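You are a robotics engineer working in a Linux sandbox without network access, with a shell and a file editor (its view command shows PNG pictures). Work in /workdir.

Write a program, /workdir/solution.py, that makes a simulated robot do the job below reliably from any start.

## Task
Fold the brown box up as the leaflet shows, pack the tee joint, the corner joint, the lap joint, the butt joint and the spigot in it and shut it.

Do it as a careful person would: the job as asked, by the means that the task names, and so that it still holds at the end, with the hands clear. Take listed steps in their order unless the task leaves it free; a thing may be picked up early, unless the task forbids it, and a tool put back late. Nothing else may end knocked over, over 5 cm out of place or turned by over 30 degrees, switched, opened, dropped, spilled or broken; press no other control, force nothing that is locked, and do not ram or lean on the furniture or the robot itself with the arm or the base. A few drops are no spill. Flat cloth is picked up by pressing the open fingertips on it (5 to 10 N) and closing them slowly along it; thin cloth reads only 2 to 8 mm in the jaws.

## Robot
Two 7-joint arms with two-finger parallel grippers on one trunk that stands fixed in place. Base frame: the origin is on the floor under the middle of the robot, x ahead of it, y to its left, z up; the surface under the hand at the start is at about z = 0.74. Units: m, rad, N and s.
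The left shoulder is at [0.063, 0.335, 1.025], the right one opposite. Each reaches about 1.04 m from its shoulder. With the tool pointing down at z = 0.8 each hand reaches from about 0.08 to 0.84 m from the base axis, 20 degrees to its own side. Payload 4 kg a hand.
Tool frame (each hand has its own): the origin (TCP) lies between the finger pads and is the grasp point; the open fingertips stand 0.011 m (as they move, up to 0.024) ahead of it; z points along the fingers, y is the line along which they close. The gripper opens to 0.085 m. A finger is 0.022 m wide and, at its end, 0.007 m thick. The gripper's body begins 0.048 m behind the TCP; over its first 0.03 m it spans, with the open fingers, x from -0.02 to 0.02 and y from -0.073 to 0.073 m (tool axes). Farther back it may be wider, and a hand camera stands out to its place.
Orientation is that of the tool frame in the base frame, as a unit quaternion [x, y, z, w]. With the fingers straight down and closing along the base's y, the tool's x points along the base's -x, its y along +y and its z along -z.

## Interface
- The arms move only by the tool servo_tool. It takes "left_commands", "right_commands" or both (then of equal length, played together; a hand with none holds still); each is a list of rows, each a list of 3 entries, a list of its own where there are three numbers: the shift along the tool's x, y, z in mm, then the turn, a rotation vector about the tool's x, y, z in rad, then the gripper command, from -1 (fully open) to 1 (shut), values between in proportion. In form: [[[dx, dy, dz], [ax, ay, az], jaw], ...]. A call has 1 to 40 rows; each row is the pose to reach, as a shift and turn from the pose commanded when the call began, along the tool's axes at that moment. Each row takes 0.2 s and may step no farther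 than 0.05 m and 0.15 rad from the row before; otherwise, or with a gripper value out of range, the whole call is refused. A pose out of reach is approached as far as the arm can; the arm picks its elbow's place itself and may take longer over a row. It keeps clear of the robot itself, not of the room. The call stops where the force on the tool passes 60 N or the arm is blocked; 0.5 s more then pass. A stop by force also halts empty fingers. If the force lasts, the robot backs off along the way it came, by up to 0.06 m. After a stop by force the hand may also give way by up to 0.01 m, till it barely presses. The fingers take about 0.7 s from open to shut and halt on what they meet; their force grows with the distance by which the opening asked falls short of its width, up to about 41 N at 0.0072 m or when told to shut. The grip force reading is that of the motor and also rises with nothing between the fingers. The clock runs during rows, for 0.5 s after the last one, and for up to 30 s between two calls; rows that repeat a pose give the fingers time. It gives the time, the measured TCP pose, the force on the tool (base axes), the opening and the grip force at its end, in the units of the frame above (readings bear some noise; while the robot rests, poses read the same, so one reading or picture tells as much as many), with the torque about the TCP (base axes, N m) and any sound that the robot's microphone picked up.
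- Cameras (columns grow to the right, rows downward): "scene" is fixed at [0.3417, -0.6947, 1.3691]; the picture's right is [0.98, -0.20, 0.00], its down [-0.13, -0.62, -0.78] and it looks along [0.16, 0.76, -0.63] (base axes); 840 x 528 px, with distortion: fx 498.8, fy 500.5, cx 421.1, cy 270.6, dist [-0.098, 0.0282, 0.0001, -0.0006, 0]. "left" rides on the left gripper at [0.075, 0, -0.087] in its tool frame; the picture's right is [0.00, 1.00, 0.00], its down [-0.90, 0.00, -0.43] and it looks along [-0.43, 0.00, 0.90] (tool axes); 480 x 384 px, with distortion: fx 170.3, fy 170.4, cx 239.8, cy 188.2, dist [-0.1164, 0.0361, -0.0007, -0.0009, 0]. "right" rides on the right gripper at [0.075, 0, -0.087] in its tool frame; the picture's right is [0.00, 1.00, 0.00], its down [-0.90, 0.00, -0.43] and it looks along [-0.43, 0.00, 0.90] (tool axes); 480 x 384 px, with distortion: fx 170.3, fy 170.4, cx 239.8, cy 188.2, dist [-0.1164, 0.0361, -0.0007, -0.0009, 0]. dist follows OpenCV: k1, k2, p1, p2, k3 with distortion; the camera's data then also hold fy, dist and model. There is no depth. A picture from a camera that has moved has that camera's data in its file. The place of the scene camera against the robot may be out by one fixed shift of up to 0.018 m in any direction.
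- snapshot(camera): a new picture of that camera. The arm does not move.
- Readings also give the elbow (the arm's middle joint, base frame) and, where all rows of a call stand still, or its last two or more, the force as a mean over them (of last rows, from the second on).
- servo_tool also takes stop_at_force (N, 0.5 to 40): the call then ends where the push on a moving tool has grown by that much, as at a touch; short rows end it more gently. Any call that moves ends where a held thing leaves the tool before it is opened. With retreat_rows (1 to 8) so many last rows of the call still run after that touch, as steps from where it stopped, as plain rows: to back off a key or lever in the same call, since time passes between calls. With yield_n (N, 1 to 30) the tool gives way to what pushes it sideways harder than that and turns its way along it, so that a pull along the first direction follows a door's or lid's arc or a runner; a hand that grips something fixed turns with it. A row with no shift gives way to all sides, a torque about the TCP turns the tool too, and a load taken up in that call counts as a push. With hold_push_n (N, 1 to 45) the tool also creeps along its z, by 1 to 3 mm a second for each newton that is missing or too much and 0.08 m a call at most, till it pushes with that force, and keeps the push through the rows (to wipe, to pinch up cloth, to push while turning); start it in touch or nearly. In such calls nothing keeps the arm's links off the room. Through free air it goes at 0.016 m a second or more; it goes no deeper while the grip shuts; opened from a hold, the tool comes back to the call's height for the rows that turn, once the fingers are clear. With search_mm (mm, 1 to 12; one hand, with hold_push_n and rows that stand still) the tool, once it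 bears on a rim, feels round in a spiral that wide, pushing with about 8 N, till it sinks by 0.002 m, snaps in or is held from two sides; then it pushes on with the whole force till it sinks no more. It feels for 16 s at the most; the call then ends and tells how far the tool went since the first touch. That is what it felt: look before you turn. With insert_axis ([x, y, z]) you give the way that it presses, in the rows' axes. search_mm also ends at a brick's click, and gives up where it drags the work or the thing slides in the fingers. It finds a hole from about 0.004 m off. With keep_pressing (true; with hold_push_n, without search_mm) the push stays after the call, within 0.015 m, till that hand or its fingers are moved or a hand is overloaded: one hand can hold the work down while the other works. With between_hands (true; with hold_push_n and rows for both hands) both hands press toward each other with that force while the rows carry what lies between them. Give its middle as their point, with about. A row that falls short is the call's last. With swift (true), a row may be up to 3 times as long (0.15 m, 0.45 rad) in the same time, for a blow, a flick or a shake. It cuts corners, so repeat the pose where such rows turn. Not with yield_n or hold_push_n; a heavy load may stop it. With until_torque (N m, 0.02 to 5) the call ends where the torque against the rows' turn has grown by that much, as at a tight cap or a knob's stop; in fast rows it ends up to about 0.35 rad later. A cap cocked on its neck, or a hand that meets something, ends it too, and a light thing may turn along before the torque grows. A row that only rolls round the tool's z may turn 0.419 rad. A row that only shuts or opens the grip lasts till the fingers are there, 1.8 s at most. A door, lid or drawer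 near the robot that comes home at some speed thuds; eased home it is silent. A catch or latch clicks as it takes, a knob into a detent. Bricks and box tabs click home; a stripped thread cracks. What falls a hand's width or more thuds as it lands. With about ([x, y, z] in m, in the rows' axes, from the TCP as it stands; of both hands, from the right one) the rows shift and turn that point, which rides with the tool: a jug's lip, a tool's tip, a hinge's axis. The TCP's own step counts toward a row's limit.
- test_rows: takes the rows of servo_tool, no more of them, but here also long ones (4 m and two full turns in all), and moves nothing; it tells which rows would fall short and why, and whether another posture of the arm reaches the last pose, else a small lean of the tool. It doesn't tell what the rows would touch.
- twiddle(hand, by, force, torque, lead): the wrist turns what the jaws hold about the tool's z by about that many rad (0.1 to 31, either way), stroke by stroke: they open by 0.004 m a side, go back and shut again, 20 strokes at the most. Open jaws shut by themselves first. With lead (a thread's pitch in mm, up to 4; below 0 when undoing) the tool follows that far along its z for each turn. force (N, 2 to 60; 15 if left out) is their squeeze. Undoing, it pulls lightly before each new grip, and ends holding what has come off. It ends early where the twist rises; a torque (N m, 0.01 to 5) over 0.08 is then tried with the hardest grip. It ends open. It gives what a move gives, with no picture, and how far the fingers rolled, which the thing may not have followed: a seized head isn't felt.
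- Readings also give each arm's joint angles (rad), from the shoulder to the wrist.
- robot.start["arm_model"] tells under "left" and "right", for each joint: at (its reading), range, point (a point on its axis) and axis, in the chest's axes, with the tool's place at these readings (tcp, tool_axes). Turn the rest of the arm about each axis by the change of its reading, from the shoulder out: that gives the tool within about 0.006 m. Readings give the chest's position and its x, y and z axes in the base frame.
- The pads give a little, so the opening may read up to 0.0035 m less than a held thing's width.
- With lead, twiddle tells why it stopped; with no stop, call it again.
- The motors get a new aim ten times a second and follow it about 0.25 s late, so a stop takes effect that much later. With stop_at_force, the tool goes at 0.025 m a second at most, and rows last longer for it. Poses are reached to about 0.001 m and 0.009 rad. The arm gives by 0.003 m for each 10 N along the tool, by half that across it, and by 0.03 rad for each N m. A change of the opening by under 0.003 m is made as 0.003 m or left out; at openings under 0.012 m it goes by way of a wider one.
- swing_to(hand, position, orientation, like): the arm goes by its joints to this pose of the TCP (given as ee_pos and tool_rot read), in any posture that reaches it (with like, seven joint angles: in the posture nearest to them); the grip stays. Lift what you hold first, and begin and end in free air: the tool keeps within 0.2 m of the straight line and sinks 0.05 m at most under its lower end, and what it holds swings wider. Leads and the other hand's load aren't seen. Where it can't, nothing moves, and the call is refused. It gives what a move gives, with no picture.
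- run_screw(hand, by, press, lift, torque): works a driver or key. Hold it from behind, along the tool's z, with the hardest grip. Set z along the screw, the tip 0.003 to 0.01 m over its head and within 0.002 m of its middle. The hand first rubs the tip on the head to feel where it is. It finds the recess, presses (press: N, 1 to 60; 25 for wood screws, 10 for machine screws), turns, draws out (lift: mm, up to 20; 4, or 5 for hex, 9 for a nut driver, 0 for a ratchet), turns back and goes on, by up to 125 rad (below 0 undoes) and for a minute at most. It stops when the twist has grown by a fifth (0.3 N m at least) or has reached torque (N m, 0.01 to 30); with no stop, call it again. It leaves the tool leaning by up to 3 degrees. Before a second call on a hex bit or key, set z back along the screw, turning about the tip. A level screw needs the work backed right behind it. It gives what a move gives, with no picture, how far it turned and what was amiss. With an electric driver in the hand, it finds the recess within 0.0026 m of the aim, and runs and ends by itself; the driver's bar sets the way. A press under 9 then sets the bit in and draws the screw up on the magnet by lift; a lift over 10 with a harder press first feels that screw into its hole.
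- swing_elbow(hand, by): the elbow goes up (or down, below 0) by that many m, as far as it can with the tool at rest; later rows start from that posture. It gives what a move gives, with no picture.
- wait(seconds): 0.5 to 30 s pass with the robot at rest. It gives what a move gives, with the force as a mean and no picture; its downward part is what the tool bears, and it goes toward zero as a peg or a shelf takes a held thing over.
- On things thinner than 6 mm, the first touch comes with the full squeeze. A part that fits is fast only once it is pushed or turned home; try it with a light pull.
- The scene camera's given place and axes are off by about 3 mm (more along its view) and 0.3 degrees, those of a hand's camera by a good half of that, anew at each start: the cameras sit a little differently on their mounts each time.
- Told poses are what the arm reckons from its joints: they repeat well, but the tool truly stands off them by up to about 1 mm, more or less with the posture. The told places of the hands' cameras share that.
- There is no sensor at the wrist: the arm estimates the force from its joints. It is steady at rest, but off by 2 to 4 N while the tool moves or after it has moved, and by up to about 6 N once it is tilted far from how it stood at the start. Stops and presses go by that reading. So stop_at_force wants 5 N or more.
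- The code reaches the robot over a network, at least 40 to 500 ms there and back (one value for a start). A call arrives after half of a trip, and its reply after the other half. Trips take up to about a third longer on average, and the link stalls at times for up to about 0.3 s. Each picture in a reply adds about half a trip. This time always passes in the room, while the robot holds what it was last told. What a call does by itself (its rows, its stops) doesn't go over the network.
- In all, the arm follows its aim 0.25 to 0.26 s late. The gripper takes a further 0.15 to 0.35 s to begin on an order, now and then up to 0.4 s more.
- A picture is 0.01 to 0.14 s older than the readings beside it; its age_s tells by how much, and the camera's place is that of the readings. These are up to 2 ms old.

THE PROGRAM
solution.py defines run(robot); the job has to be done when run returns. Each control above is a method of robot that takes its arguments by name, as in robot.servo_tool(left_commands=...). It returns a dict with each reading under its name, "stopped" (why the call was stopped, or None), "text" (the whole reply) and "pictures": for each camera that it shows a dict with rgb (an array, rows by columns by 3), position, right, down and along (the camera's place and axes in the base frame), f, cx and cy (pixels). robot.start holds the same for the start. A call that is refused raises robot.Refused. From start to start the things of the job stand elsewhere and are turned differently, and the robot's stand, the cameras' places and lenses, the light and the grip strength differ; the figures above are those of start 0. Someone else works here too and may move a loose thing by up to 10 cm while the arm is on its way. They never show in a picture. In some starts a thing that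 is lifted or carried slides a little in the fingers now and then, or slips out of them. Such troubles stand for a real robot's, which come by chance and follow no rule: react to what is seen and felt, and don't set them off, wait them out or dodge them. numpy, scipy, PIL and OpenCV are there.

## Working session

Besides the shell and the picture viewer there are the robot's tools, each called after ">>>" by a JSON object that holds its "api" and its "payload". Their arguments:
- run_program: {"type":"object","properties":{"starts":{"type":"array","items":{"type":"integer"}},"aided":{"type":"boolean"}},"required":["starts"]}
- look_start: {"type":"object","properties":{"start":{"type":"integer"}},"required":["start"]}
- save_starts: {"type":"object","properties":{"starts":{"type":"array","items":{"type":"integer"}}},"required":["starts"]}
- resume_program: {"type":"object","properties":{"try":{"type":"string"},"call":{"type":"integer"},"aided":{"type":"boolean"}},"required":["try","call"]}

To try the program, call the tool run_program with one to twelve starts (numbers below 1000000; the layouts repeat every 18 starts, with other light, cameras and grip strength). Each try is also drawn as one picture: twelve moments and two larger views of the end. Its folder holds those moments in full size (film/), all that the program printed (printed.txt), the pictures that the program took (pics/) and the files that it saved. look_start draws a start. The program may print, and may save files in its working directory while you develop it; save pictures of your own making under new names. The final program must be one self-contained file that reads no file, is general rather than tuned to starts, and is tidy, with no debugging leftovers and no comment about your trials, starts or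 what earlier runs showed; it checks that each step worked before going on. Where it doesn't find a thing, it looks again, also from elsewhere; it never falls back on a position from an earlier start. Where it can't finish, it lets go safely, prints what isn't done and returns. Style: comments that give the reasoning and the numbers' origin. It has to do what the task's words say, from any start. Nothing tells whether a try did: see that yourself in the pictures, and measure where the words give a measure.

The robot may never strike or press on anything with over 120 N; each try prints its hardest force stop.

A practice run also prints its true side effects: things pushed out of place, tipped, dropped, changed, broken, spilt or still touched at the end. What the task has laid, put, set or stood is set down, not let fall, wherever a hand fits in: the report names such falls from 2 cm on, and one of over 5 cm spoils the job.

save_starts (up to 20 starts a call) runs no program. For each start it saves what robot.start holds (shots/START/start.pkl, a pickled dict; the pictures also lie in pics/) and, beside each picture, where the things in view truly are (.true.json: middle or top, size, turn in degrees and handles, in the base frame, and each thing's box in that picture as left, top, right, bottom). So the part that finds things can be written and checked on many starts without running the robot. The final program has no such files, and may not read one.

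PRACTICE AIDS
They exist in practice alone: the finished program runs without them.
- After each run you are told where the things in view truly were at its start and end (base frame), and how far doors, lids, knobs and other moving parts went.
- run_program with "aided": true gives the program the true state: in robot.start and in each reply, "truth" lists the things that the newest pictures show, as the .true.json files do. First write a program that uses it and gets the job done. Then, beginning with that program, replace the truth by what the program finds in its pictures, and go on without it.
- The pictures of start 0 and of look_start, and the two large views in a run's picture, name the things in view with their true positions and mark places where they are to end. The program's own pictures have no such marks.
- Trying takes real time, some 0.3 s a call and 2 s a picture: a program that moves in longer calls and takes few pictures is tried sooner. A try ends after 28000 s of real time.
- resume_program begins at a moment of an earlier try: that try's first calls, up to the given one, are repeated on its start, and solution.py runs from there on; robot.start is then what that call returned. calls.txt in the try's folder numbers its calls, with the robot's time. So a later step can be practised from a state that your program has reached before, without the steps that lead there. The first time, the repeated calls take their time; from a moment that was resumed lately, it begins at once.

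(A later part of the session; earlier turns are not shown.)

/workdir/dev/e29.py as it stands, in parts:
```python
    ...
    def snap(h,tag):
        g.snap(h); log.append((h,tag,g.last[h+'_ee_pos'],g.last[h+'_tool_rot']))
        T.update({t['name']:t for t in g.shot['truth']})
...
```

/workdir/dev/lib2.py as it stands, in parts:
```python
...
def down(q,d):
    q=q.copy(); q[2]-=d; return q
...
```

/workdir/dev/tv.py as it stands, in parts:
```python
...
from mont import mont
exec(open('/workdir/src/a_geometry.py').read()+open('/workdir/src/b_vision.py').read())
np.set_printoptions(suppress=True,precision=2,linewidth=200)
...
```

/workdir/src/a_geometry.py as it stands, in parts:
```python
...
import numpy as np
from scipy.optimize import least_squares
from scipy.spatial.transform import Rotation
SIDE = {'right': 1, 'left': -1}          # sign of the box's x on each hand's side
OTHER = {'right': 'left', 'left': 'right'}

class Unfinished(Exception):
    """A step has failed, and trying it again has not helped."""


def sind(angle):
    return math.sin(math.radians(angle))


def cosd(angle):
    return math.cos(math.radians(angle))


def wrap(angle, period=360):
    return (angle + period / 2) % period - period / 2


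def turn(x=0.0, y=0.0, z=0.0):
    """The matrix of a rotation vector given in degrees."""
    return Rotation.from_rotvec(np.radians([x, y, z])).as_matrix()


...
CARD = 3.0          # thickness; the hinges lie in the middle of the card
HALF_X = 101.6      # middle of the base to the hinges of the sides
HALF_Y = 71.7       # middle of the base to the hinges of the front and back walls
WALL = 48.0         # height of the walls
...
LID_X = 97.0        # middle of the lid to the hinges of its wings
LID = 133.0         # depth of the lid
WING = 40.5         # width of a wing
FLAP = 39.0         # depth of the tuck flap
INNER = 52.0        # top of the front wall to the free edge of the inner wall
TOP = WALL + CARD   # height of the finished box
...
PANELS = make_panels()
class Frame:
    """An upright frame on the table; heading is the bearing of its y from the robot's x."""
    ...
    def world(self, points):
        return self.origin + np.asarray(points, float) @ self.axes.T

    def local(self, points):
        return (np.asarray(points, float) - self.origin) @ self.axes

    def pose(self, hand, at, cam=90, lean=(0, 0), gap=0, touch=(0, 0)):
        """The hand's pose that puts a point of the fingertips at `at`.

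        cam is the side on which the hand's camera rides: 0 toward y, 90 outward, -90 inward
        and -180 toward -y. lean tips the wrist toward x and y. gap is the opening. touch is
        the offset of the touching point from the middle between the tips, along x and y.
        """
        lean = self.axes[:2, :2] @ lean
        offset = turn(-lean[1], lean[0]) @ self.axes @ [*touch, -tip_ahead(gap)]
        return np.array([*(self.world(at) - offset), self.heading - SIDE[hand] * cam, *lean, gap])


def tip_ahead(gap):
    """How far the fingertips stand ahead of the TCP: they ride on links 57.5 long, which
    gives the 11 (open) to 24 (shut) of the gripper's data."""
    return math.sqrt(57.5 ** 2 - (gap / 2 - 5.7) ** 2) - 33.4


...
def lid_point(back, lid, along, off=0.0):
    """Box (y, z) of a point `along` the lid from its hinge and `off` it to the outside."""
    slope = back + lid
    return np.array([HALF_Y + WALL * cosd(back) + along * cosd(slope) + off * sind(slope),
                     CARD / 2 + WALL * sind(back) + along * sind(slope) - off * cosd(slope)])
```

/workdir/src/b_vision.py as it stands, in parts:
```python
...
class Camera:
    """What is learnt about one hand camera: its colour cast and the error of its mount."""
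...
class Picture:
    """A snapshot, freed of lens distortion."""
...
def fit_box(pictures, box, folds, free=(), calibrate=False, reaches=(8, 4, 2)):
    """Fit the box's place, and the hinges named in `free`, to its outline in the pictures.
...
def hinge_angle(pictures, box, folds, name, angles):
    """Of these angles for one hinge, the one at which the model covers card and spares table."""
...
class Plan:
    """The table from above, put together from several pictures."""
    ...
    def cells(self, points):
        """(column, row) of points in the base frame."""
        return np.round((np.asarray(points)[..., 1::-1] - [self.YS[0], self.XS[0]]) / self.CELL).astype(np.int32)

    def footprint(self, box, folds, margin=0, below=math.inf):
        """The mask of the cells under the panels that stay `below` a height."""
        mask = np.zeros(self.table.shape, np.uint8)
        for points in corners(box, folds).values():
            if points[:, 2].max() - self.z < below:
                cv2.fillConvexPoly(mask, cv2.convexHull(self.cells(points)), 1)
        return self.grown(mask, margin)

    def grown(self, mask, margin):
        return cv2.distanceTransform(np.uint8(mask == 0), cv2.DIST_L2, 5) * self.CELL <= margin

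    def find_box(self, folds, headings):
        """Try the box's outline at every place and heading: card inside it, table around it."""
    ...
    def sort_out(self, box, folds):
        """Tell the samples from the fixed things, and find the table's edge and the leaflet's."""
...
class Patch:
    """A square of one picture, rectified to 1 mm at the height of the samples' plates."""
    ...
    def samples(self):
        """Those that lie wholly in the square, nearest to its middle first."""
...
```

```bash
cd /workdir; python3 - <<'E'
s=open('src/a_geometry.py').read()
s=s.replace('''class Unfinished(Exception):
    """A step has failed, and trying it again has not helped."""
''','''class Hitch(Exception):
    """Something was seen or felt that should not be; the step can be tried again."""


class Unfinished(Exception):
    """A step has failed, and trying it again has not helped."""
''')
s=s.replace('''    def pose(self, hand, at,''','''    def shifted(self, x, y, turned=0):
        return Frame(*self.world((x, y, 0)), self.heading + turned)

    def pose(self, hand, at,''')
s=s.replace("from scipy.optimize import least_squares","from scipy.optimize import least_squares, linear_sum_assignment")
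open('src/a_geometry.py','w').write(s)
E
cat > src/c_motion.py <<'E'


# --------------------------------------------------------------------------------------
# Moving
# --------------------------------------------------------------------------------------

# A pose is the array [x, y, z, yaw, lean toward x, lean toward y, gap] of the TCP in the
# base frame. Such poses can be blended, and a yaw keeps count of the wrist's turns.

def tool_axes(pose):
    return turn(-pose[5], pose[4]) @ turn(z=pose[3]) @ np.diag([1.0, -1, -1])


def moved(pose, x=0.0, y=0.0, z=0.0):
    return pose + [x, y, z, 0, 0, 0, 0]


def with_gap(pose, gap):
    return np.array([*pose[:6], gap])


def from_shoulder(hand, point):
    return np.asarray(point)[:2] - [63, -SIDE[hand] * 335]


def bearing(hand, point):
    x, y = from_shoulder(hand, point)
    return math.degrees(math.atan2(y, x))


class Arms:
    """Moves the two hands along lists of poses and keeps their latest readings."""

    STIFFNESS = 2.1     # N for each mm that a hand is told to go below what it bears on

    def __init__(self, robot):
        self.robot, self.reply, self.clicks = robot, robot.start, 0
        self.table = 740.0
        self.aim = {}

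    def take(self, reply):
        self.reply = reply
        self.clicks += str(reply.get('heard', '')).count('click')

    def go_home(self):
        """Put each arm in the one posture whose joints have room for all the folds."""
        for hand in (*SIDE, *SIDE):     # an arm that was in the other's way has gone by the second round
            if hand not in self.aim:
                home = np.array([430, -SIDE[hand] * 220, self.table + 260, SIDE[hand] * 90, 0, 0, self.width(hand)])
                try:
                    self.take(self.robot.swing_to(
                        hand=hand, position=(home[:3] / 1000).tolist(),
                        orientation=Rotation.from_matrix(tool_axes(home)).as_quat().tolist(),
                        like=[-0.2, 0.55, -0.85, 1.5, 0.42, 1.3, 0.9]))
                except self.robot.Refused:
                    continue
                if not self.reply['stopped']:
                    self.aim[hand] = home
        if len(self.aim) < 2:
            raise Unfinished('the arms cannot get to their working posture')

    def width(self, hand):
        return self.reply[hand + '_gripper_width'] * 1000

    def force(self, hand):
        return np.array(self.reply[hand + '_contact_force'])

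    def pose(self, hand):
        """The measured pose, with the gap that was asked for."""
        axes = Rotation.from_quat(self.reply[hand + '_tool_rot']).as_matrix()
        up, aim = -axes[:, 2], self.aim[hand]
        lean = up[:2] * math.degrees(math.acos(min(up[2], 1))) / max(math.hypot(*up[:2]), 1e-9)
        x, y, _ = turn(-lean[1], lean[0]).T @ axes[:, 0]
        yaw = aim[3] + wrap(math.degrees(math.atan2(y, x)) - aim[3])
        return np.array([*np.array(self.reply[hand + '_ee_pos']) * 1000, yaw, *lean, aim[6]])

    def miss(self, hand):
        """How far what the hand touches keeps it from its aim; finer than the force reading."""
        return (self.pose(hand) - self.aim[hand])[:3]

    def divide(self, hand, way, step):
        """Poses no more than `step` mm and 8 degrees apart, to keep within a row's limits."""
        poses = []
        for start, end in zip([self.aim[hand], *way], way):
            change = end - start
            count = math.ceil(max(np.linalg.norm(change[:3]) / step, np.linalg.norm(change[3:6]) / 8, 1) - 1e-6)
            poses += [with_gap(start + change * k / count, end[6]) for k in range(1, count + 1)]
        return poses

    def row(self, hand, pose):
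        axes = tool_axes(self.aim[hand])
        return [(axes.T @ (pose - self.aim[hand])[:3]).tolist(),
                Rotation.from_matrix(axes.T @ tool_axes(pose)).as_rotvec().tolist(),
                float(np.clip(1 - 2 * pose[6] / 85, -1, 1))]

    def go(self, ways, step=45, touch=None, carrying=None):
        """Follow a list of poses with each hand named; `step` mm take 0.2 s.

        With `touch` (N) the move ends at a touch, and tells whether it did. `carrying` names
        a hand whose load must stay in it. Any other stop is a Hitch.
        """
        ways = {hand: self.divide(hand, way, step) for hand, way in ways.items()}
        while any(ways.values()):
            count = min(max(map(len, ways.values())), 40)
            parts = {hand: (way + (way[-1:] or [self.aim[hand]]) * count)[:count] for hand, way in ways.items()}
            rows = {hand + '_commands': [self.row(hand, pose) for pose in part] for hand, part in parts.items()}
            self.take(self.robot.servo_tool(**rows, **({'stop_at_force': touch} if touch else {})))
            stop = self.reply['stopped']
            for hand, part in parts.items():
                self.aim[hand] = part[-1]
                if stop or any(key.startswith(hand + ' hand out of reach') for key in self.reply):
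                    self.aim[hand] = self.pose(hand)        # the robot goes on from where it got to
                    if not stop and np.linalg.norm((self.aim[hand] - part[-1])[:3]) > 15:
                        raise Hitch(f'the {hand} hand cannot reach its aim')
            if carrying and self.width(carrying) < 10:
                raise Hitch('the sample has slipped out')
            if stop and 'held thing' in stop:
                # Card that shifts between the fingers sets this stop off too: go on from its row.
                done = int(stop.split()[3])
                ways = {hand: self.divide(hand, way[min(done, len(way) - 1):], 45) for hand, way in ways.items()}
            elif stop and touch:
                return True
            elif stop:
                raise Hitch(stop)
            else:
                ways = {hand: way[count:] for hand, way in ways.items()}
        return False

    def above(self, pose, height):
        return moved(pose, z=max(self.table + height - pose[2], 0))

    def travel(self, goals, height=110):
        """Straight up to a height that clears what lies between, over, and straight down."""
        self.go({hand: [self.above(self.aim[hand], height), self.above(goal, height), goal]
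                 for hand, goal in goals.items()})

    def pressing(self, hand, pose, depth):
        """The aim with which a hand at `pose` bears straight down. Loaded from below, the
        arm also gives outward, by 0.4 of the depth."""
        away = from_shoulder(hand, pose)
        return moved(pose, *(-0.4 * depth * away / np.linalg.norm(away)), -depth)

    def wait(self, seconds):
        if seconds:
            self.take(self.robot.wait(seconds=seconds))

    def correct_aims(self):
        """With both hands in free air, drop any error that stops have left in the aims."""
        for hand in SIDE:
            if np.abs(self.pose(hand) - self.aim[hand]).max() > 1.5:
                self.aim[hand] = self.pose(hand)

    def let_go(self):
        """Set down a sample, ease any grip, and draw both hands back along their fingers."""
        for hand in self.aim:
            width, pose = self.width(hand), self.pose(hand)
            try:
                if pose[6] == 0 and width > 17:
                    self.go({hand: [moved(pose, z=self.table + tip_ahead(width) - pose[2])]}, touch=8)
                    pose = self.pose(hand)
                if width > max(pose[6], 2):
                    pose = with_gap(pose, width + 10)
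                clear = moved(pose, *(-50 * tool_axes(pose)[:, 2]))
                self.go({hand: [pose] * 5 + [clear, self.above(clear, 240)]}, step=20)
            except Hitch as hitch:
                print(f'The {hand} hand is not clear: {hitch}')


class Bench:
    """The arms, and what their cameras have shown of the table and the box."""

    def __init__(self, robot):
        self.robot, self.arms = robot, Arms(robot)
        self.cameras = {hand: Camera() for hand in SIDE}
        self.plan, self.box, self.folds = None, None, {}

    def picture(self, hand):
        return Picture(self.robot.snapshot(camera=hand)['pictures'][hand], self.cameras[hand])

    def look_round(self, ahead):
        """Four views from each hand. The fingers hide a third of each, so the hands turn between them."""
        room, pictures = Frame(0, 0, self.arms.table, 0), []
        for cam, x, y, lean in ((-180, 430, 180, 0), (-90, 450, 200, 0), (0, 470, 150, -20), (90, 480, 110, 0)):
            self.arms.travel({hand: room.pose(hand, (s * y, x + ahead, 280), cam, (0, lean), 85)
                              for hand, s in SIDE.items()}, 240)
            pictures += [self.picture(hand) for hand in SIDE]
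        return pictures

    def survey(self):
        """Find the box, the samples and the free room on the table."""
        first = self.box is None
        # Once its walls stand, the box looks much the same from both ends.
        headings = range(-44, 45, 4) if self.folds else range(-180, 180, 4)
        for ahead in (0, 50, -40):
            pictures = self.look_round(ahead)
            box = Plan(pictures, self.arms.table).find_box(self.folds, headings)
            if box:
                break
        else:
            raise Unfinished('the brown box is not to be seen')
        if first:
            self.feel_table(box)
            box = Frame(*box.origin[:2], self.arms.table, box.heading)
        self.box = fit_box(pictures, box, self.folds, calibrate=first)[0]
        self.plan = Plan(pictures, self.arms.table)
        self.plan.sort_out(self.box, self.folds)

    def feel_table(self, box):
        """The fingertips must get within a millimetre of the table, so feel for its height."""
        middle = Frame(*box.world((0, 60, 0)), 0)
        hand = 'left' if middle.origin[1] > 0 else 'right'
        self.arms.travel({hand: middle.pose(hand, (0, 0, 25)),
                          OTHER[hand]: middle.pose(OTHER[hand], (-SIDE[hand] * 220, 0, 280), gap=85)}, 240)
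        if not self.arms.go({hand: [middle.pose(hand, (0, 0, -20))]}, touch=8):
            raise Unfinished('the table is not where it should be')
        self.arms.go({hand: [moved(self.arms.aim[hand], z=-3)] * 3})
        self.arms.table = self.arms.pose(hand)[2] - tip_ahead(0) - CARD

    def look(self, *hinges, y=40):
        """Find the box anew from both sides, level with its y, and measure these hinges."""
        for attempt in range(3):
            if attempt:
                self.survey()
            middle = Frame(*self.box.world((0, y, 0)), 0)
            self.arms.travel({hand: middle.pose(hand, (s * 130, 0, 190), 90, (s * 20, 0), 85)
                              for hand, s in SIDE.items()}, 200)
            self.arms.wait(0.5)     # a picture may be older than its pose: let the hands come to rest
            self.arms.correct_aims()
            pictures = [self.picture(hand) for hand in SIDE]
            box, folds, agree = self.measure(pictures, hinges)
            if agree > 60:          # a true fit has 100 to 300 points on its side
                self.box, self.folds = box, folds
                return
        raise Unfinished('the box does not look as it should')

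    def measure(self, pictures, hinges):
        folds = dict(self.folds)
        for name in hinges:
            folds[name] = hinge_angle(pictures, self.box, folds, name, range(0, 125, 6))
        return fit_box(pictures, self.box, folds, hinges)
E
cat > src/d_folding.py <<'E'


# --------------------------------------------------------------------------------------
# Turning and sliding the box
# --------------------------------------------------------------------------------------

def work_places(plan):
    """Where the box stands for folding the tray, for creasing the lid's flaps, and for the rest.

    The hands work best 450 mm from the robot, and at the lid they are nearer their limit, so
    the box then comes closer and toward the right arm. What a finger presses on must be over
    the table, and the lid's end (292 mm) and the finger behind it must clear the leaflet.
    """
    tray = min(max(450, plan.edge + 110), plan.leaflet - 305)
    flaps = min(max(385, plan.edge + 25), plan.leaflet - 335)
    rest = max(385, plan.edge + 85)
    return Frame(tray, 0, plan.z, 0), Frame(flaps, -70, plan.z, 0), Frame(rest, -70, plan.z, 0)


def between(start, end, stride):
    """Frames from start to end, `stride` mm or a quarter as many degrees apart."""
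    shift, angle = end.origin - start.origin, end.heading - start.heading
    count = int(max(np.linalg.norm(shift), 4 * abs(angle)) / stride) + 1
    return [Frame(*(start.origin + shift * k / count), start.heading + angle * k / count) for k in range(count + 1)]


def turning_plan(box, plan):
    """The moves that bring the flat blank to the tray's place.

    The blank is too flat to grip, so two shut hands clamp it by opposite edges, across or
    along it. Both lines pass through its middle, 60 mm up the box's y. The line between the
    hands can slant only so far before one runs out of reach, so a long turn takes up to
    three moves. A move is the line's angle to the box's x, half its length, and the middle's frames.
    """
    middle, moves = Frame(*box.world((0, 60, 0)), wrap(box.heading)), []
    while not moves or middle.heading:
        options = []
        for angle, span, limit in ((0, HALF_X + WALL, 60), (90, HALF_Y + WALL + INNER + 60, 38)):
            slant = wrap(middle.heading - angle, 180)
            if abs(slant) <= limit:
                short = slant - middle.heading
                options.append((float(np.clip(short, -limit, limit)) - short, middle.heading - slant, span))
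        heading, angle, span = min(options, key=lambda option: abs(option[0]))
        x = min(max(450, plan.edge + 180), plan.leaflet - 270)      # the blank sweeps 245 mm round
        end = Frame(x, 0, plan.z, heading) if heading else work_places(plan)[0].shifted(0, 60)
        moves.append((angle, span, between(middle, end, 12)))
        middle = end
    return moves


def clamp_and_turn(bench):
    arms = bench.arms
    angle, span, frames = turning_plan(bench.box, bench.plan)[0]
    lines = [frame.shifted(0, 0, -angle) for frame in frames]

    def at(line, hand, out, z=0.3):
        return line.pose(hand, (SIDE[hand] * (span + out), 0, z), -90, touch=(-SIDE[hand] * 11, 0))

    arms.travel({hand: at(lines[0], hand, 9, 30) for hand in SIDE}, 150)
    # 4 mm too far make 6 N: enough to drag the blank, too little to buckle it.
    arms.go({hand: [at(lines[0], hand, 9), at(lines[0], hand, -4)] for hand in SIDE}, step=6)
    arms.go({hand: [at(line, hand, -4) for line in lines] for hand in SIDE})
    arms.go({hand: [at(lines[-1], hand, 0), at(lines[-1], hand, 7, 2)] for hand in SIDE})


def stands_at(box, place, within=10):
    return np.linalg.norm(box.origin - place.origin) < within and abs(wrap(box.heading - place.heading)) < 3


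def slide(bench, place):
    """Pinch the locked front wall and slide the box by it."""
    def pinch(box, z, gap):
        return with_gap(box.pose('left', (0, -68.4, z), gap=10), gap)

    arms, box = bench.arms, bench.box
    arms.travel({'left': pinch(box, 80, 30), 'right': place.pose('right', (200, 0, 190), gap=85)}, 200)
    arms.go({'left': [pinch(box, 20, 30)]}, step=20)
    arms.go({'left': [pinch(box, 20, 0)] * 5})
    check_pinch(arms, 'left', 6, 14)
    arms.go({'left': [pinch(frame, 20, 0) for frame in between(box, place, 10)]})
    bench.box = place
    arms.go({'left': [pinch(place, 20, 30)] * 5})


def check_pinch(arms, hand, least, most):
    if not least < arms.width(hand) < most:
        raise Hitch(f'the {hand} hand reads {arms.width(hand):.0f} mm, not {least} to {most}')


# --------------------------------------------------------------------------------------
# Folding
# --------------------------------------------------------------------------------------

def holding(box, hand, at, lean=18):
    """A shut hand that touches the flat card at `at`, leaning out of the other's way."""
    return box.pose(hand, (*at, CARD), 90, (SIDE[hand] * lean, 0), 0, (SIDE[hand] * 11, 0))


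def hold_down(bench, hand, at, depth):
    arms, pose = bench.arms, holding(bench.box, hand, at)
    arms.travel({hand: moved(pose, z=8)}, 80)
    arms.go({hand: [pose, arms.pressing(hand, pose, depth)]}, step=6)


class Crease:
    """Folds a flat panel over its hinge with the back of one finger of a half-open hand."""

    GAP = 40

    def __init__(self, bench, hand, name, hinge, depth):
        self.bench, self.arms, self.hand, self.name = bench, bench.arms, hand, name
        self.hinge, self.across, self.depth = np.array(hinge), np.array(PANELS[name][2]), depth
        self.radius = depth - 8.5       # where the fingertip bears on the panel

    def at(self, x, z):
        """The fingertip x from the hinge and z over the table, leaning a little outward."""
        return self.bench.box.pose(self.hand, (*(self.hinge + self.across * x), z), 0 if self.across[0] else 90,
                                   self.across * 8, self.GAP, self.across * self.GAP / 2)

    def arc(self, angle, extra=0):
        r, half = self.radius + extra, CARD / 2
        return self.at(r * cosd(angle) + half * sind(angle), half + r * sind(angle) - half * cosd(angle))

    def lift(self, hold, lean=18, squeeze=15, press=18):
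        """Get the fingertip under the panel's edge while the other hand holds the card down.

        No finger fits under flat card. But pressed against the edge (`squeeze` mm give
        about 20 N), the pad takes it up by friction; the edge then stays up by a finger's thickness.
        """
        arms, hand, other, depth = self.arms, self.hand, OTHER[self.hand], self.depth
        held, rise = holding(self.bench.box, other, hold, lean), 0.56 * depth
        brace = self.bench.box.axes[:2, :2] @ self.across * 4       # against the squeeze
        flat = self.bench.folds.get(self.name, 0) < 12
        arms.travel({other: moved(held, z=8), hand: self.at(depth + 8, 8)})
        edge = [self.at(depth + 7, 3), self.at(depth + 6, -1.5), self.at(depth - squeeze, -1.5)]
        arms.go({other: [held, moved(arms.pressing(other, held, press), *brace)], hand: edge if flat else edge[:1]}, step=6)
        if flat:
            arms.go({hand: [self.at(math.sqrt(depth ** 2 - z ** 2) - squeeze, z) for z in np.arange(0.5, rise + 1, 2.4)]})
            if np.linalg.norm(arms.miss(hand)[:2]) < 4:
                raise Hitch(f'the finger has slipped off the {self.name}')
            arms.go({hand: [self.at(depth - 8, rise - 4), self.at(depth + 2, rise - 8), self.at(depth + 3, 1.5)]})

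    def bend(self, top):
        under = [self.at(self.depth - 4, 1.5), self.at(self.radius, 1.5)]
        self.arms.go({self.hand: under + [self.arc(a) for a in (*range(7, 50, 7), *range(60, top, 13), top)]})

    def release(self, top, dwell):
        """Let the crease set, then follow the panel back so that it does not snap."""
        self.arms.wait(dwell)
        clear = 0.4 * top
        self.arms.go({self.hand: [self.arc(a, 1) for a in np.arange(top - 20, clear + 10, -20)]
                      + [self.arc(clear, 3), self.arc(clear, 32)]})


def fold_side(bench, hand):
    s = SIDE[hand]
    crease = Crease(bench, hand, hand + ' side', (s * HALF_X, 0), WALL)
    crease.lift((-s * 50, 0))
    crease.bend(162)
    crease.release(162, 12)


def fold_ears(bench, hand):
    """Sweep each ear of a standing side round to the inside, nearly flat against the side."""
    arms, box, s = bench.arms, bench.box, SIDE[hand]
    hold_down(bench, OTHER[hand], (-s * 40, 0), 13)
    for end in (-1, 1):
        def at(x, y, z=9):
            return box.pose(hand, (s * x, end * y, z))

        arms.travel({hand: at(148, 110)}, 80)
        arms.go({hand: [at(*point) for point in ((120, 111), (100, 112), (82, 111), (68, 104), (57, 90), (52, 72),
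                                                 (54, 54), (62, 40), (73, 32), (84, 29), (84, 29))]}, step=20)
        arms.go({hand: [at(70, 32), at(55, 38, 30), at(50, 40, 70)]})


def square_sides(bench):
    """Bending the ears has pushed the sides out a little: push them back just past upright."""
    def at(hand, x):
        return bench.box.pose(hand, (SIDE[hand] * x, 0, 25), touch=(-SIDE[hand] * 11, 0))

    bench.arms.travel({hand: at(hand, 125) for hand in SIDE}, 80)
    bench.arms.go({hand: [at(hand, x) for x in (110, 101, 101, 112)] for hand in SIDE}, step=8)


def start_front(bench):
    """Crease the inner wall, pinch it, and raise the front wall by it, so that both stay half up."""
    arms, box, top = bench.arms, bench.box, HALF_Y + WALL

    def closing(z, gap):        # the outer finger stays on the upright inner wall
        return box.pose('right', (22, -top - CARD / 2, z), gap=gap, touch=(0, -gap / 2))

    def pinch(front, slope, gap=0, out=28):
        at = (22, -HALF_Y - WALL * cosd(front) - out * cosd(slope), CARD / 2 + WALL * sind(front) + out * sind(slope))
        return with_gap(box.pose('right', at, 90, (0, slope - 90), gap or CARD), gap)

    crease = Crease(bench, 'right', 'inner', (22, -top), INNER - 0.6)
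    crease.lift((-15, -92), lean=22, squeeze=13, press=19)
    hold_down(bench, 'left', (-40, 8), 17)
    crease.bend(125)
    arms.go({'right': [crease.arc(90)]})
    arms.go({'right': [closing(38, 34), closing(34, 26), closing(32, 18), closing(30, 10), closing(30, 6)]
             + [pinch(0, 90)] * 3})
    check_pinch(arms, 'right', 1.5, 8)
    arms.go({'right': [pinch(85 * k / 14, 90 + 2 * k) for k in range(1, 15)]})
    arms.go({'right': [pinch(60, 118), pinch(42, 115)] + [pinch(42, 115, 40)] * 3 + [pinch(42, 115, 40, 70)]})


def lock_front(bench):
    """Stand the front wall up, roll the inner wall over the ears, and click its tabs into the base."""
    arms, box = bench.arms, bench.box

    def finger(y, z):
        return box.pose('right', (52, y, z), 90, (6, 0))

    def astride(gap, y=-73.5, z=20):        # y is that of the outer finger's pad
        return box.pose('left', (-56, y, z), gap=gap, touch=(0, -gap / 2))

    hold_down(bench, 'left', (-40, 8), 17)
    arms.travel({'right': finger(-135, 25)}, 130)
    arms.go({'right': [finger(*point) for point in ((-112, 26), (-95, 36), (-80, 40), (-77, 52), (-66, 58),
                                                    (-50, 55), (-38, 50), (-34, 46))]}, step=10)
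    if arms.miss('right')[2] > 10:
        raise Hitch('the inner wall has not rolled over')
    # The inner wall now lies level. The left hand opens wide enough to go over both walls.
    arms.go({'left': [arms.above(holding(box, 'left', (-40, 8)), 95), astride(85, -96, 72), astride(85, -96),
                      astride(85, -80), astride(85)]}, step=25)
    arms.go({'right': [finger(-35, 40), finger(-37, 35), finger(-40, 29), finger(-42, 25)]}, step=6)
    arms.go({'left': [astride(gap) for gap in (70, 55, 44, 36, 36)]}, step=8)
    # The narrow rim between the walls is the stiffest fold: it takes about 46 N from above.
    arms.go({'right': [finger(-33, 30), finger(-33, 64), finger(-67, 64), finger(-67, 54), finger(-67, 40)]}, step=10)
    arms.go({'left': [astride(gap) for gap in (30, 24, 18, 14, 14)]}, step=8)
    squeezed = box.pose('left', (-56, -68.4, 20), gap=10)
    for attempt in range(6):
        arms.go({'left': [with_gap(squeezed, 0)] * 5})
        more = np.clip((51 - arms.force('right')[2]) / arms.STIFFNESS, -2, 10)
        arms.go({'right': [moved(arms.aim['right'], z=-more)] * 2}, step=3)
        # The squeeze has brought the tabs over their slots, but its friction holds them up.
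        arms.go({'left': [with_gap(squeezed, 6)] * 7 + [with_gap(squeezed, 15)] * 5})
        if arms.clicks >= 2:
            break
    arms.go({'right': [finger(-67, 54), finger(-67, 100)]}, step=15)
    arms.go({'left': [with_gap(squeezed, 30)] * 4})


def crease_flap(bench):
    """The tuck flap gets only half its fold now: a hand has to bear on it to shut the lid."""
    crease = Crease(bench, 'right', 'flap', (25, HALF_Y + WALL + LID), FLAP)
    crease.lift((-30, 195), lean=22, squeeze=16, press=20)
    crease.bend(115)
    crease.release(115, 0)


def crease_wing(bench, hand):
    """The wings must stand a few degrees past upright to go down inside the sides."""
    s = SIDE[hand]
    crease = Crease(bench, hand, hand + ' wing', (s * LID_X, 200), WING + 0.5)
    crease.lift((-s * 45, 200), squeeze=14)
    crease.bend(158)
    bench.arms.go({hand: [moved(crease.arc(158), z=-3)]})
    crease.release(158, 8)


def steadying(box, back, gap):
    """The left hand on the front wall, `back` from its grip, leaning far out of the lid's way."""
    at = (-66 - back * sind(42), -68.4, 36 + back * cosd(42))
    return with_gap(box.pose('left', at, 90, (-42, 0), gap or 10), gap)


def steady_box(bench):
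    arms, box = bench.arms, bench.box
    arms.travel({'left': steadying(box, 70, 26)}, 200)
    arms.go({'left': [steadying(box, 0, 26)]}, step=25)
    arms.go({'left': [steadying(box, 0, 0)] * 5 + [moved(steadying(box, 0, 0), z=-3)]})
    check_pinch(arms, 'left', 6, 14)


def raise_back(bench):
    """Swing the lid up by its right wing. The back wall rises with it, and then rests half up."""
    arms, box = bench.arms, bench.box

    def on_wing(angle, trail, gap, depth=-17):
        """The hand stays in the wing's plane. It trails the lid's swing, turning in its light pinch."""
        wing = turn(x=angle) @ turn(y=-5)
        up = wing @ [0, sind(trail), cosd(trail)]
        at = np.array([LID_X, *lid_point(angle, 0, 63)]) + wing @ [0, 0, 25] + depth * up
        lean = up[:2] * math.degrees(math.acos(up[2])) / math.hypot(*up[:2])
        x, y, _ = turn(-lean[1], lean[0]).T @ wing[:, 0]
        return with_gap(box.pose('right', at, -180 - math.degrees(math.atan2(y, x)), lean, max(gap, CARD)), gap)

    start = max(bench.folds.get('back', 0), 0)
    steady_box(bench)
    arms.travel({'right': on_wing(start, 20 + start / 3, 30, 70)}, 200)
    arms.go({'right': [on_wing(start, 20 + start / 3, gap) for gap in (30, 8, 8, 8, 1.5, 1.5, 1.5)]}, step=25)
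    check_pinch(arms, 'right', 1.8, 8)
    arms.go({'right': [on_wing(a, 20 + a / 3, 1.5) for a in np.arange(93, start, -3)[::-1]]})
    arms.wait(10)
    arms.go({'right': [on_wing(a, 50, 1.5) for a in range(87, 50, -4)] + [on_wing(51, 50, 30)] * 3
             + [on_wing(51, 50, 30, 70)]}, step=25)
    arms.go({'left': [steadying(box, 0, 20)] * 4 + [steadying(box, 70, 20)]}, step=25)


def shut_lid(bench):
    """The right hand pushes the lid up and over; the left tucks the flap in and presses the lid home."""
    arms, box, rest = bench.arms, bench.box, bench.folds['flap']

    def behind_lid(back, lean, overlap=30, off=0):      # the finger's side bears on the lid's far edge
        y, z = lid_point(back, 0, LID + 1.5, 1.5) - overlap * np.array([sind(lean), cosd(lean)])
        return box.pose('right', (30, y + off, z), 0, (0, lean), touch=(0, -11))

    def on_lid(back, lid, along, lean):
        return box.pose('right', (30, *lid_point(back, lid, along, 1.5)), 0, lean, touch=(0, -11))

    def behind_box(y, z=42):
        return box.pose('right', (-15, y, z), 0, (5, 25), touch=(0, -11))

    def on_flap(lid, flap, push=0, sink=0, clear=0, gap=62):
        """The near fingertip is on the flap, 23 mm from its hinge, the far one `clear` of the lid."""
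        slope = 90 + lid + flap
        y, z = lid_point(90, lid, LID) + turn(z=slope)[:2, :2] @ [23, -CARD / 2]
        tilt = math.degrees(math.asin((23 * sind(flap) + CARD / 2 * (1 - cosd(flap)) + clear) / gap)) - (90 - lid)
        return box.pose('left', (-20, y + push, z - sink), 90, (-8, -tilt), gap, (0, -gap / 2))

    def pressing_lid(lid, y, z=55, sink=3, gap=62):
        """The near fingertip slides out over the front wall as the far one bears on the lid."""
        far = TOP + (HALF_Y - y - gap) * math.tan(math.radians(90 - lid)) - sink
        return box.pose('left', (-20, y, z), 90, (-8, -math.degrees(math.asin((far - z) / gap))), gap, (0, -gap / 2))

    steady_box(bench)
    start = bench.folds['back'] - 4
    arms.travel({'right': behind_lid(start, 4, 25, 14)}, 240)
    arms.go({'right': [behind_lid(a, np.clip(a - 40, 4, 25)) for a in np.arange(start, 66, 4)]
             + [on_lid(a, 0, 104, (0, 25)) for a in range(70, 91, 5)]
             + [on_lid(91, a, 104 + a / 8, (0.45 * a, 25 - a / 2.5)) for a in range(4, 49, 4)]})
    arms.go({'left': [steadying(box, 0, 16)] * 3 + [steadying(box, 70, 16), box.pose('left', (-150, -50, 160), 90, (-20, -8), 62),
                                                    on_flap(48, rest, 0, -14, 12)]}, step=30)
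    arms.go({'left': [on_flap(48 + 4 * k, rest + (62 - rest) * k / 4, 0, min(k, 1), 12 - 2.75 * k) for k in range(5)]}, step=8)
    # Bending the flap pushes the box away, so the right hand now backs it.
    arms.go({'right': [moved(on_lid(91, 48, 80, (20, 20)), z=15), behind_box(95, 100), behind_box(90), behind_box(73)]}, step=25)
    arms.go({'left': [on_flap(64 + k, 62 + 8 * k, 1.2 * k, 2) for k in range(1, 6) for _ in range(2)],
             'right': [behind_box(73 - 1.2 * k) for k in range(1, 6) for _ in range(2)]})
    arms.go({'left': [on_flap(a, 103, 6, 2) for a in range(70, 79)]})
    arms.go({'left': [pressing_lid(81, -57, 54), pressing_lid(83, -61), pressing_lid(85, -66), pressing_lid(86, -71),
                      pressing_lid(87, -77), pressing_lid(88, -85), pressing_lid(89, -95, sink=5),
                      pressing_lid(90, -100, sink=8)]}, step=5)
    arms.wait(10)       # the hinge of the lid has to set
    arms.go({'right': [behind_box(85), behind_box(100, 200)]}, step=10)
    arms.go({'left': [pressing_lid(90, -100, 65, -10), pressing_lid(90, -100, 150, -95)]}, step=10)
E
cat > src/e_job.py <<'E'


# --------------------------------------------------------------------------------------
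# Handling the samples
# --------------------------------------------------------------------------------------

# In the task's order: the length of the seam, the size across it, and the place in the box.
# The places leave room for the fingers, and for the wings and the flap that come down inside.
SAMPLES = {
    'tee joint': (40, 40, (-46, -25)),
    'corner joint': (40, 32, (46, -27)),
    'lap joint': (40, 48, (-46, 30)),
    'butt joint': (32, 50, (46, 29)),
    'spigot': (38, 38, (0, 4)),
}
LOW = 32        # carrying height over the table: the samples are up to 20 mm high


def in_reach(hand, point):
    """With the fingers down, the wrist is level with the shoulder and 245 to 730 mm from it."""
    return 255 < np.linalg.norm(from_shoulder(hand, point)) < 715


def own_hand(point):
    return 'left' if point[1] > 0 else 'right'


def hand_for(point):
    return own_hand(point) if in_reach(own_hand(point), point) else OTHER[own_hand(point)]


def approach(bench, hand, pose):
    """Bring one hand to a pose, over the open lid, with the other out of the way."""
    other = OTHER[hand]
    aside = Frame(450, -SIDE[other] * 300, bench.arms.table, 0).pose(other, (0, 0, 240), gap=85)
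    bench.arms.travel({hand: pose, other: aside}, 210 if bench.folds else 110)


def inspect(bench, spot):
    """Measure the sample at a spot with the camera right above it, 75 mm beside the TCP."""
    hand = hand_for(spot)
    frame = Frame(*spot[:2], bench.arms.table, bearing(hand, spot) + SIDE[hand] * 90)
    approach(bench, hand, frame.pose(hand, (0, -75, 60), 0, gap=85))
    bench.arms.wait(0.5)
    return next(iter(Patch(bench.picture(hand), frame, 60).samples()), None)


class Grip:
    """A sample in one hand. The fingers close along its seam, on two flat sawn faces."""

    def __init__(self, bench, sample):
        self.bench, self.arms, self.hand = bench, bench.arms, hand_for(sample.frame.origin)
        # The spigot's plate is thin, so it is taken by its tube. Outlines come out 2 mm too large.
        self.width, self.height = (20, 7) if sample.tube else (sample.width - 2, 2)
        easy = bearing(self.hand, sample.frame.origin) + SIDE[self.hand] * 60       # mid-range for the wrist
        self.frame = Frame(*sample.frame.origin, easy + wrap(sample.frame.heading - easy, 90 if sample.tube else 180))

    def pose(self, frame, z, gap=0):
        """The hand's pose with the sample's underside z over `frame`."""
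        return with_gap(frame.pose(self.hand, (0, 0, z + self.height), 0, gap=self.width), gap)

    def take(self):
        arms, hand, frame, wide = self.arms, self.hand, self.frame, self.width + 20
        approach(self.bench, hand, self.pose(frame, 55, 85))
        seen = Patch(self.bench.picture(hand), frame, 45).samples()
        if not seen or np.linalg.norm(seen[0].frame.origin - frame.origin) > 8:
            raise Hitch('the sample is no longer where it was')
        arms.go({hand: [self.pose(frame, 40, wide)] * 3 + [self.pose(frame, 24, wide)]})
        if arms.go({hand: [self.pose(frame, 2, wide)]}, touch=12):
            raise Hitch('a finger has come down on something')
        arms.go({hand: [self.pose(frame, 0, wide), self.pose(frame, 0)]})
        check_pinch(arms, hand, round(self.width - 7), round(self.width + 7))

    def carry(self, *poses, step=45):
        self.arms.go({self.hand: list(poses)}, step, carrying=self.hand)

    def set_down(self, frame, floor):
        """Lower by feel, since the sample may have slid down in the fingers."""
        arms, hand = self.arms, self.hand
        self.carry(self.pose(frame, floor + 24), step=25)
        arms.go({hand: [self.pose(frame, floor - 1)]}, touch=8, carrying=hand)
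        if arms.pose(hand)[2] - self.pose(frame, floor)[2] > 11:
            self.carry(self.pose(frame, floor + 24))
            raise Hitch('something is in the way of the sample')
        loose = with_gap(arms.aim[hand], arms.width(hand) + 8)
        arms.go({hand: [loose] * 4 + [moved(loose, z=25), moved(loose, z=70)]}, step=25)


def clear_room(bench):
    """Move the samples that lie where the blank will sweep or the fingers will work."""
    plan = bench.plan
    frames = [middle.shifted(0, -60) for *_, middles in turning_plan(bench.box, plan) for middle in middles[::2]]
    room = plan.grown(sum(np.int32(plan.footprint(box, {})) for box in (*frames, *work_places(plan))), 50)
    x, y = plan.points[..., 0], plan.points[..., 1]
    for k, spot in enumerate(plan.spots):
        if not room[tuple(plan.cells(spot)[::-1])] and hand_for(spot) == own_hand(spot):
            continue
        sample = inspect(bench, spot)
        if sample is None:
            raise Hitch('a sample is no longer where it was')
        grip = Grip(bench, sample)
        reach = np.hypot(*from_shoulder(grip.hand, (0, 0))[:, None, None] + [x, y])
        good = ~plan.grown(room, 20) & ~plan.grown(~plan.free, 50) & (y * SIDE[grip.hand] < 0) & (abs(reach - 470) < 170)
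        for other in plan.spots[:k] + plan.spots[k + 1:]:
            good &= np.hypot(x - other[0], y - other[1]) > 95
        if not good.any():
            raise Unfinished('there is no room to put a sample aside')
        way = np.where(good, np.hypot(x - spot[0], y - spot[1]), np.inf)
        place = Frame(*plan.points.reshape(-1, 3)[way.argmin(), :2], plan.z, grip.frame.heading)
        grip.take()
        grip.carry(grip.pose(grip.frame, LOW), grip.pose(place, LOW))
        grip.set_down(place, 0)
        plan.spots[k] = place.origin[:2]


def pack_one(bench, name, sample):
    """Carry a sample low to the box's side, lift it just over the wall and set it in its place."""
    box, grip = bench.box, Grip(bench, sample)
    x, y = SAMPLES[name][2]
    start = box.local(grip.frame.origin)
    beside = math.copysign(165, start[0])
    # The camera rides toward the robot, clear of the lid; the spigot comes last, between the others.
    turned = SIDE[grip.hand] * (90 if sample.tube else 180)
    grip.take()
    way = [grip.pose(grip.frame, LOW)]
    if abs(start[0]) < 165:
        way.append(grip.pose(Frame(*box.shifted(beside, start[1]).origin, grip.frame.heading), LOW))
    gate, place = box.shifted(beside, min(y, 0), turned), box.shifted(x, y, turned)
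    grip.carry(*way, grip.pose(gate, LOW), grip.pose(gate, TOP + 11), grip.pose(place, TOP + 11))
    grip.set_down(place, CARD)


def pack(bench, packed):
    """Tell the loose samples apart by their sizes, and pack them in the task's order."""
    names = [name for name in SAMPLES if name not in packed]
    spots = [spot for spot in bench.plan.spots if np.abs(bench.box.local((*spot, 0))[:2] / (HALF_X, HALF_Y)).max() > 1]
    loose = [sample for sample in (inspect(bench, spot) for spot in spots) if sample]
    if not loose:
        raise Hitch('no loose sample is to be seen')
    unlike = [[abs(s.width - 2 - SAMPLES[name][0]) + abs(s.length - 1 - SAMPLES[name][1]) + 10 * (s.tube != (name == 'spigot'))
               for s in loose] for name in names]
    for row, column in zip(*linear_sum_assignment(unlike)):
        pack_one(bench, names[row], loose[column])
        packed.append(names[row])


# --------------------------------------------------------------------------------------
# The job
# --------------------------------------------------------------------------------------

def ensure(bench, what, act, done, hinges=(), y=40, tries=4):
    """Act and look until `done` holds. After a hitch the hands first let go."""
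    for _ in range(tries):
        try:
            act()
        except Hitch as hitch:
            print(f'While {what}: {hitch}')
            bench.arms.let_go()
        bench.look(*hinges, y=y)
        if done():
            return
    raise Unfinished(f'{what} has not worked')


def make_room(bench):
    for _ in range(6):
        try:
            return clear_room(bench)
        except Hitch as hitch:
            print(f'While making room: {hitch}')
            bench.arms.let_go()
            bench.survey()
    raise Unfinished('the samples could not be moved aside')


def place_blank(bench):
    bench.arms.go_home()
    bench.survey()
    make_room(bench)
    bench.look(y=60)

    def turn_once():
        clamp_and_turn(bench)
        bench.box = turning_plan(bench.box, bench.plan)[0][2][-1].shifted(0, -60)

    ensure(bench, 'turning the blank', turn_once, lambda: stands_at(bench.box, work_places(bench.plan)[0]), y=60, tries=7)


def fold_sides(bench):
    for hand in SIDE:
        side = hand + ' side'
        ensure(bench, f'folding the {side}', lambda: fold_side(bench, hand), lambda: bench.folds[side] > 80, [side])


def fold_all_ears(bench):
    for hand in ('left', 'right'):
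        ears = [f'{hand} {end} ear' for end in ('front', 'back')]
        ensure(bench, f'folding the {hand} ears', lambda: fold_ears(bench, hand),
               lambda: min(bench.folds[ear] for ear in ears) > 50, ears, y=0)
        bench.folds.update(dict.fromkeys(ears, 90))
    square_sides(bench)
    bench.folds.update({hand + ' side': 92 for hand in SIDE})
    bench.look()


def fold_front(bench):
    ensure(bench, 'raising the front wall', lambda: start_front(bench), lambda: bench.folds['front'] > 20,
           ['front', 'inner'], y=-60)


def latch(bench):
    def act():
        lock_front(bench)
        if bench.arms.clicks >= 2:
            bench.folds.update({'front': 90, 'rim': 92, 'inner': 88, 'left tab': 88, 'right tab': 88})

    ensure(bench, 'locking the front wall', act, lambda: bench.arms.clicks >= 2, y=0)


def move_box(bench, place):
    ensure(bench, 'sliding the box', lambda: slide(bench, place), lambda: stands_at(bench.box, place, 15), y=100)


def crease_lid(bench):
    move_box(bench, work_places(bench.plan)[1])
    ensure(bench, 'creasing the tuck flap', lambda: crease_flap(bench), lambda: bench.folds['flap'] > 35, ['flap'], y=170)
    for hand in SIDE:
        wing = hand + ' wing'
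        ensure(bench, f'creasing the {wing}', lambda: crease_wing(bench, hand), lambda: bench.folds[wing] > 85, [wing], y=150)


def fold_back(bench):
    place = work_places(bench.plan)[2]
    if not stands_at(bench.box, place, 15):
        move_box(bench, place)
    ensure(bench, 'raising the back wall', lambda: raise_back(bench), lambda: bench.folds['back'] > 30, ['back'], y=60)


def pack_all(bench):
    packed = []
    for _ in range(8):
        try:
            bench.survey()
            pack(bench, packed)
        except Hitch as hitch:
            print(f'While packing: {hitch}')
            bench.arms.let_go()
        if len(packed) == len(SAMPLES):
            return bench.look('back', y=60)
    raise Unfinished('not all samples are in the box')


def shut(bench):
    def act():
        shut_lid(bench)
        bench.folds.update({'back': 88, 'flap': 88})

    ensure(bench, 'shutting the lid', act, lambda: bench.folds['lid'] > 84, ['lid'], y=0, tries=1)


STEPS = (place_blank, fold_sides, fold_all_ears, fold_front, latch, crease_lid, fold_back, pack_all, shut)


def run(robot):
    bench = Bench(robot)
    try:
        for step in STEPS:
            step(bench)
    except (Unfinished, Hitch, robot.Refused) as trouble:
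        print(f'Not done: {trouble}')
        bench.arms.let_go()
E
grep -n "STOP" runs/0*/printed.txt | cut -c1-220 | sort -t: -k3 | awk -F: '{print $1": "$3$4$5}' | head -20
```

```text
runs/006_start5/printed.txt: STOP stopped in row 1 (right hand) the force on the tool changed by as much as was asked; the 
runs/006_start5/printed.txt: STOP stopped in row 1 (right hand) the force on the tool changed by as much as was asked; the 
runs/006_start5/printed.txt: STOP stopped in row 1 (right hand) the force on the tool changed by as much as was asked; the 
runs/006_start5/printed.txt: STOP stopped in row 1 (right hand) the force on the tool changed by as much as was asked; the 
runs/006_start5/printed.txt: STOP stopped in row 1 (right hand) the force on the tool changed by as much as was asked; the 
runs/006_start5/printed.txt: STOP stopped in row 1 (right hand) the force on the tool changed by as much as was asked; the 
runs/006_start5/printed.txt: STOP stopped in row 1 (right hand) the force on the tool changed by as much as was asked; the 
runs/006_start5/printed.txt: STOP stopped in row 1 (right hand) the force on the tool changed by as much as was asked; the 
runs/006_start5/printed.txt: STOP stopped in row 1 (right hand) the force on the tool changed by as much as was asked; the 
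runs/006_start5/printed.txt: STOP stopped in row 1 (right hand) the force on the tool changed by as much as was asked; the 
runs/006_start5/printed.txt: STOP stopped in row 1 (right hand) the force on the tool changed by as much as was asked; the 
runs/049_start0/printed.txt: STOP stopped in row 11 (left hand) the held thing left the tool; the commanded pose 
runs/035_start0/printed.txt: STOP stopped in row 2 (left hand) the held thing left the tool; the commanded pose i
runs/042_start0/printed.txt: STOP stopped in row 2 (right hand) the force on the tool passed its limit at 66 N (t
runs/049_start0/printed.txt: STOP stopped in row 3 (left hand) the held thing left the tool; the commanded pose i
runs/039_start0/printed.txt: STOP stopped in row 3 (right hand) the force on the tool passed its limit at 70 N (t
runs/012_start14/printed.txt: STOP stopped in row 3 (right hand) the held thing left the tool; the commanded pose is now the measured one
runs/050_start0/printed.txt: STOP stopped in row 6 (left hand) the held thing left the tool; the commanded pose i
runs/019_start0/printed.txt: STOP stopped in row 6 (right hand) the force on the tool passed its limit at 66 N (t
runs/019_start0/printed.txt: STOP stopped in row 6 (right hand) the force on the tool passed its limit at 68 N (t
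```

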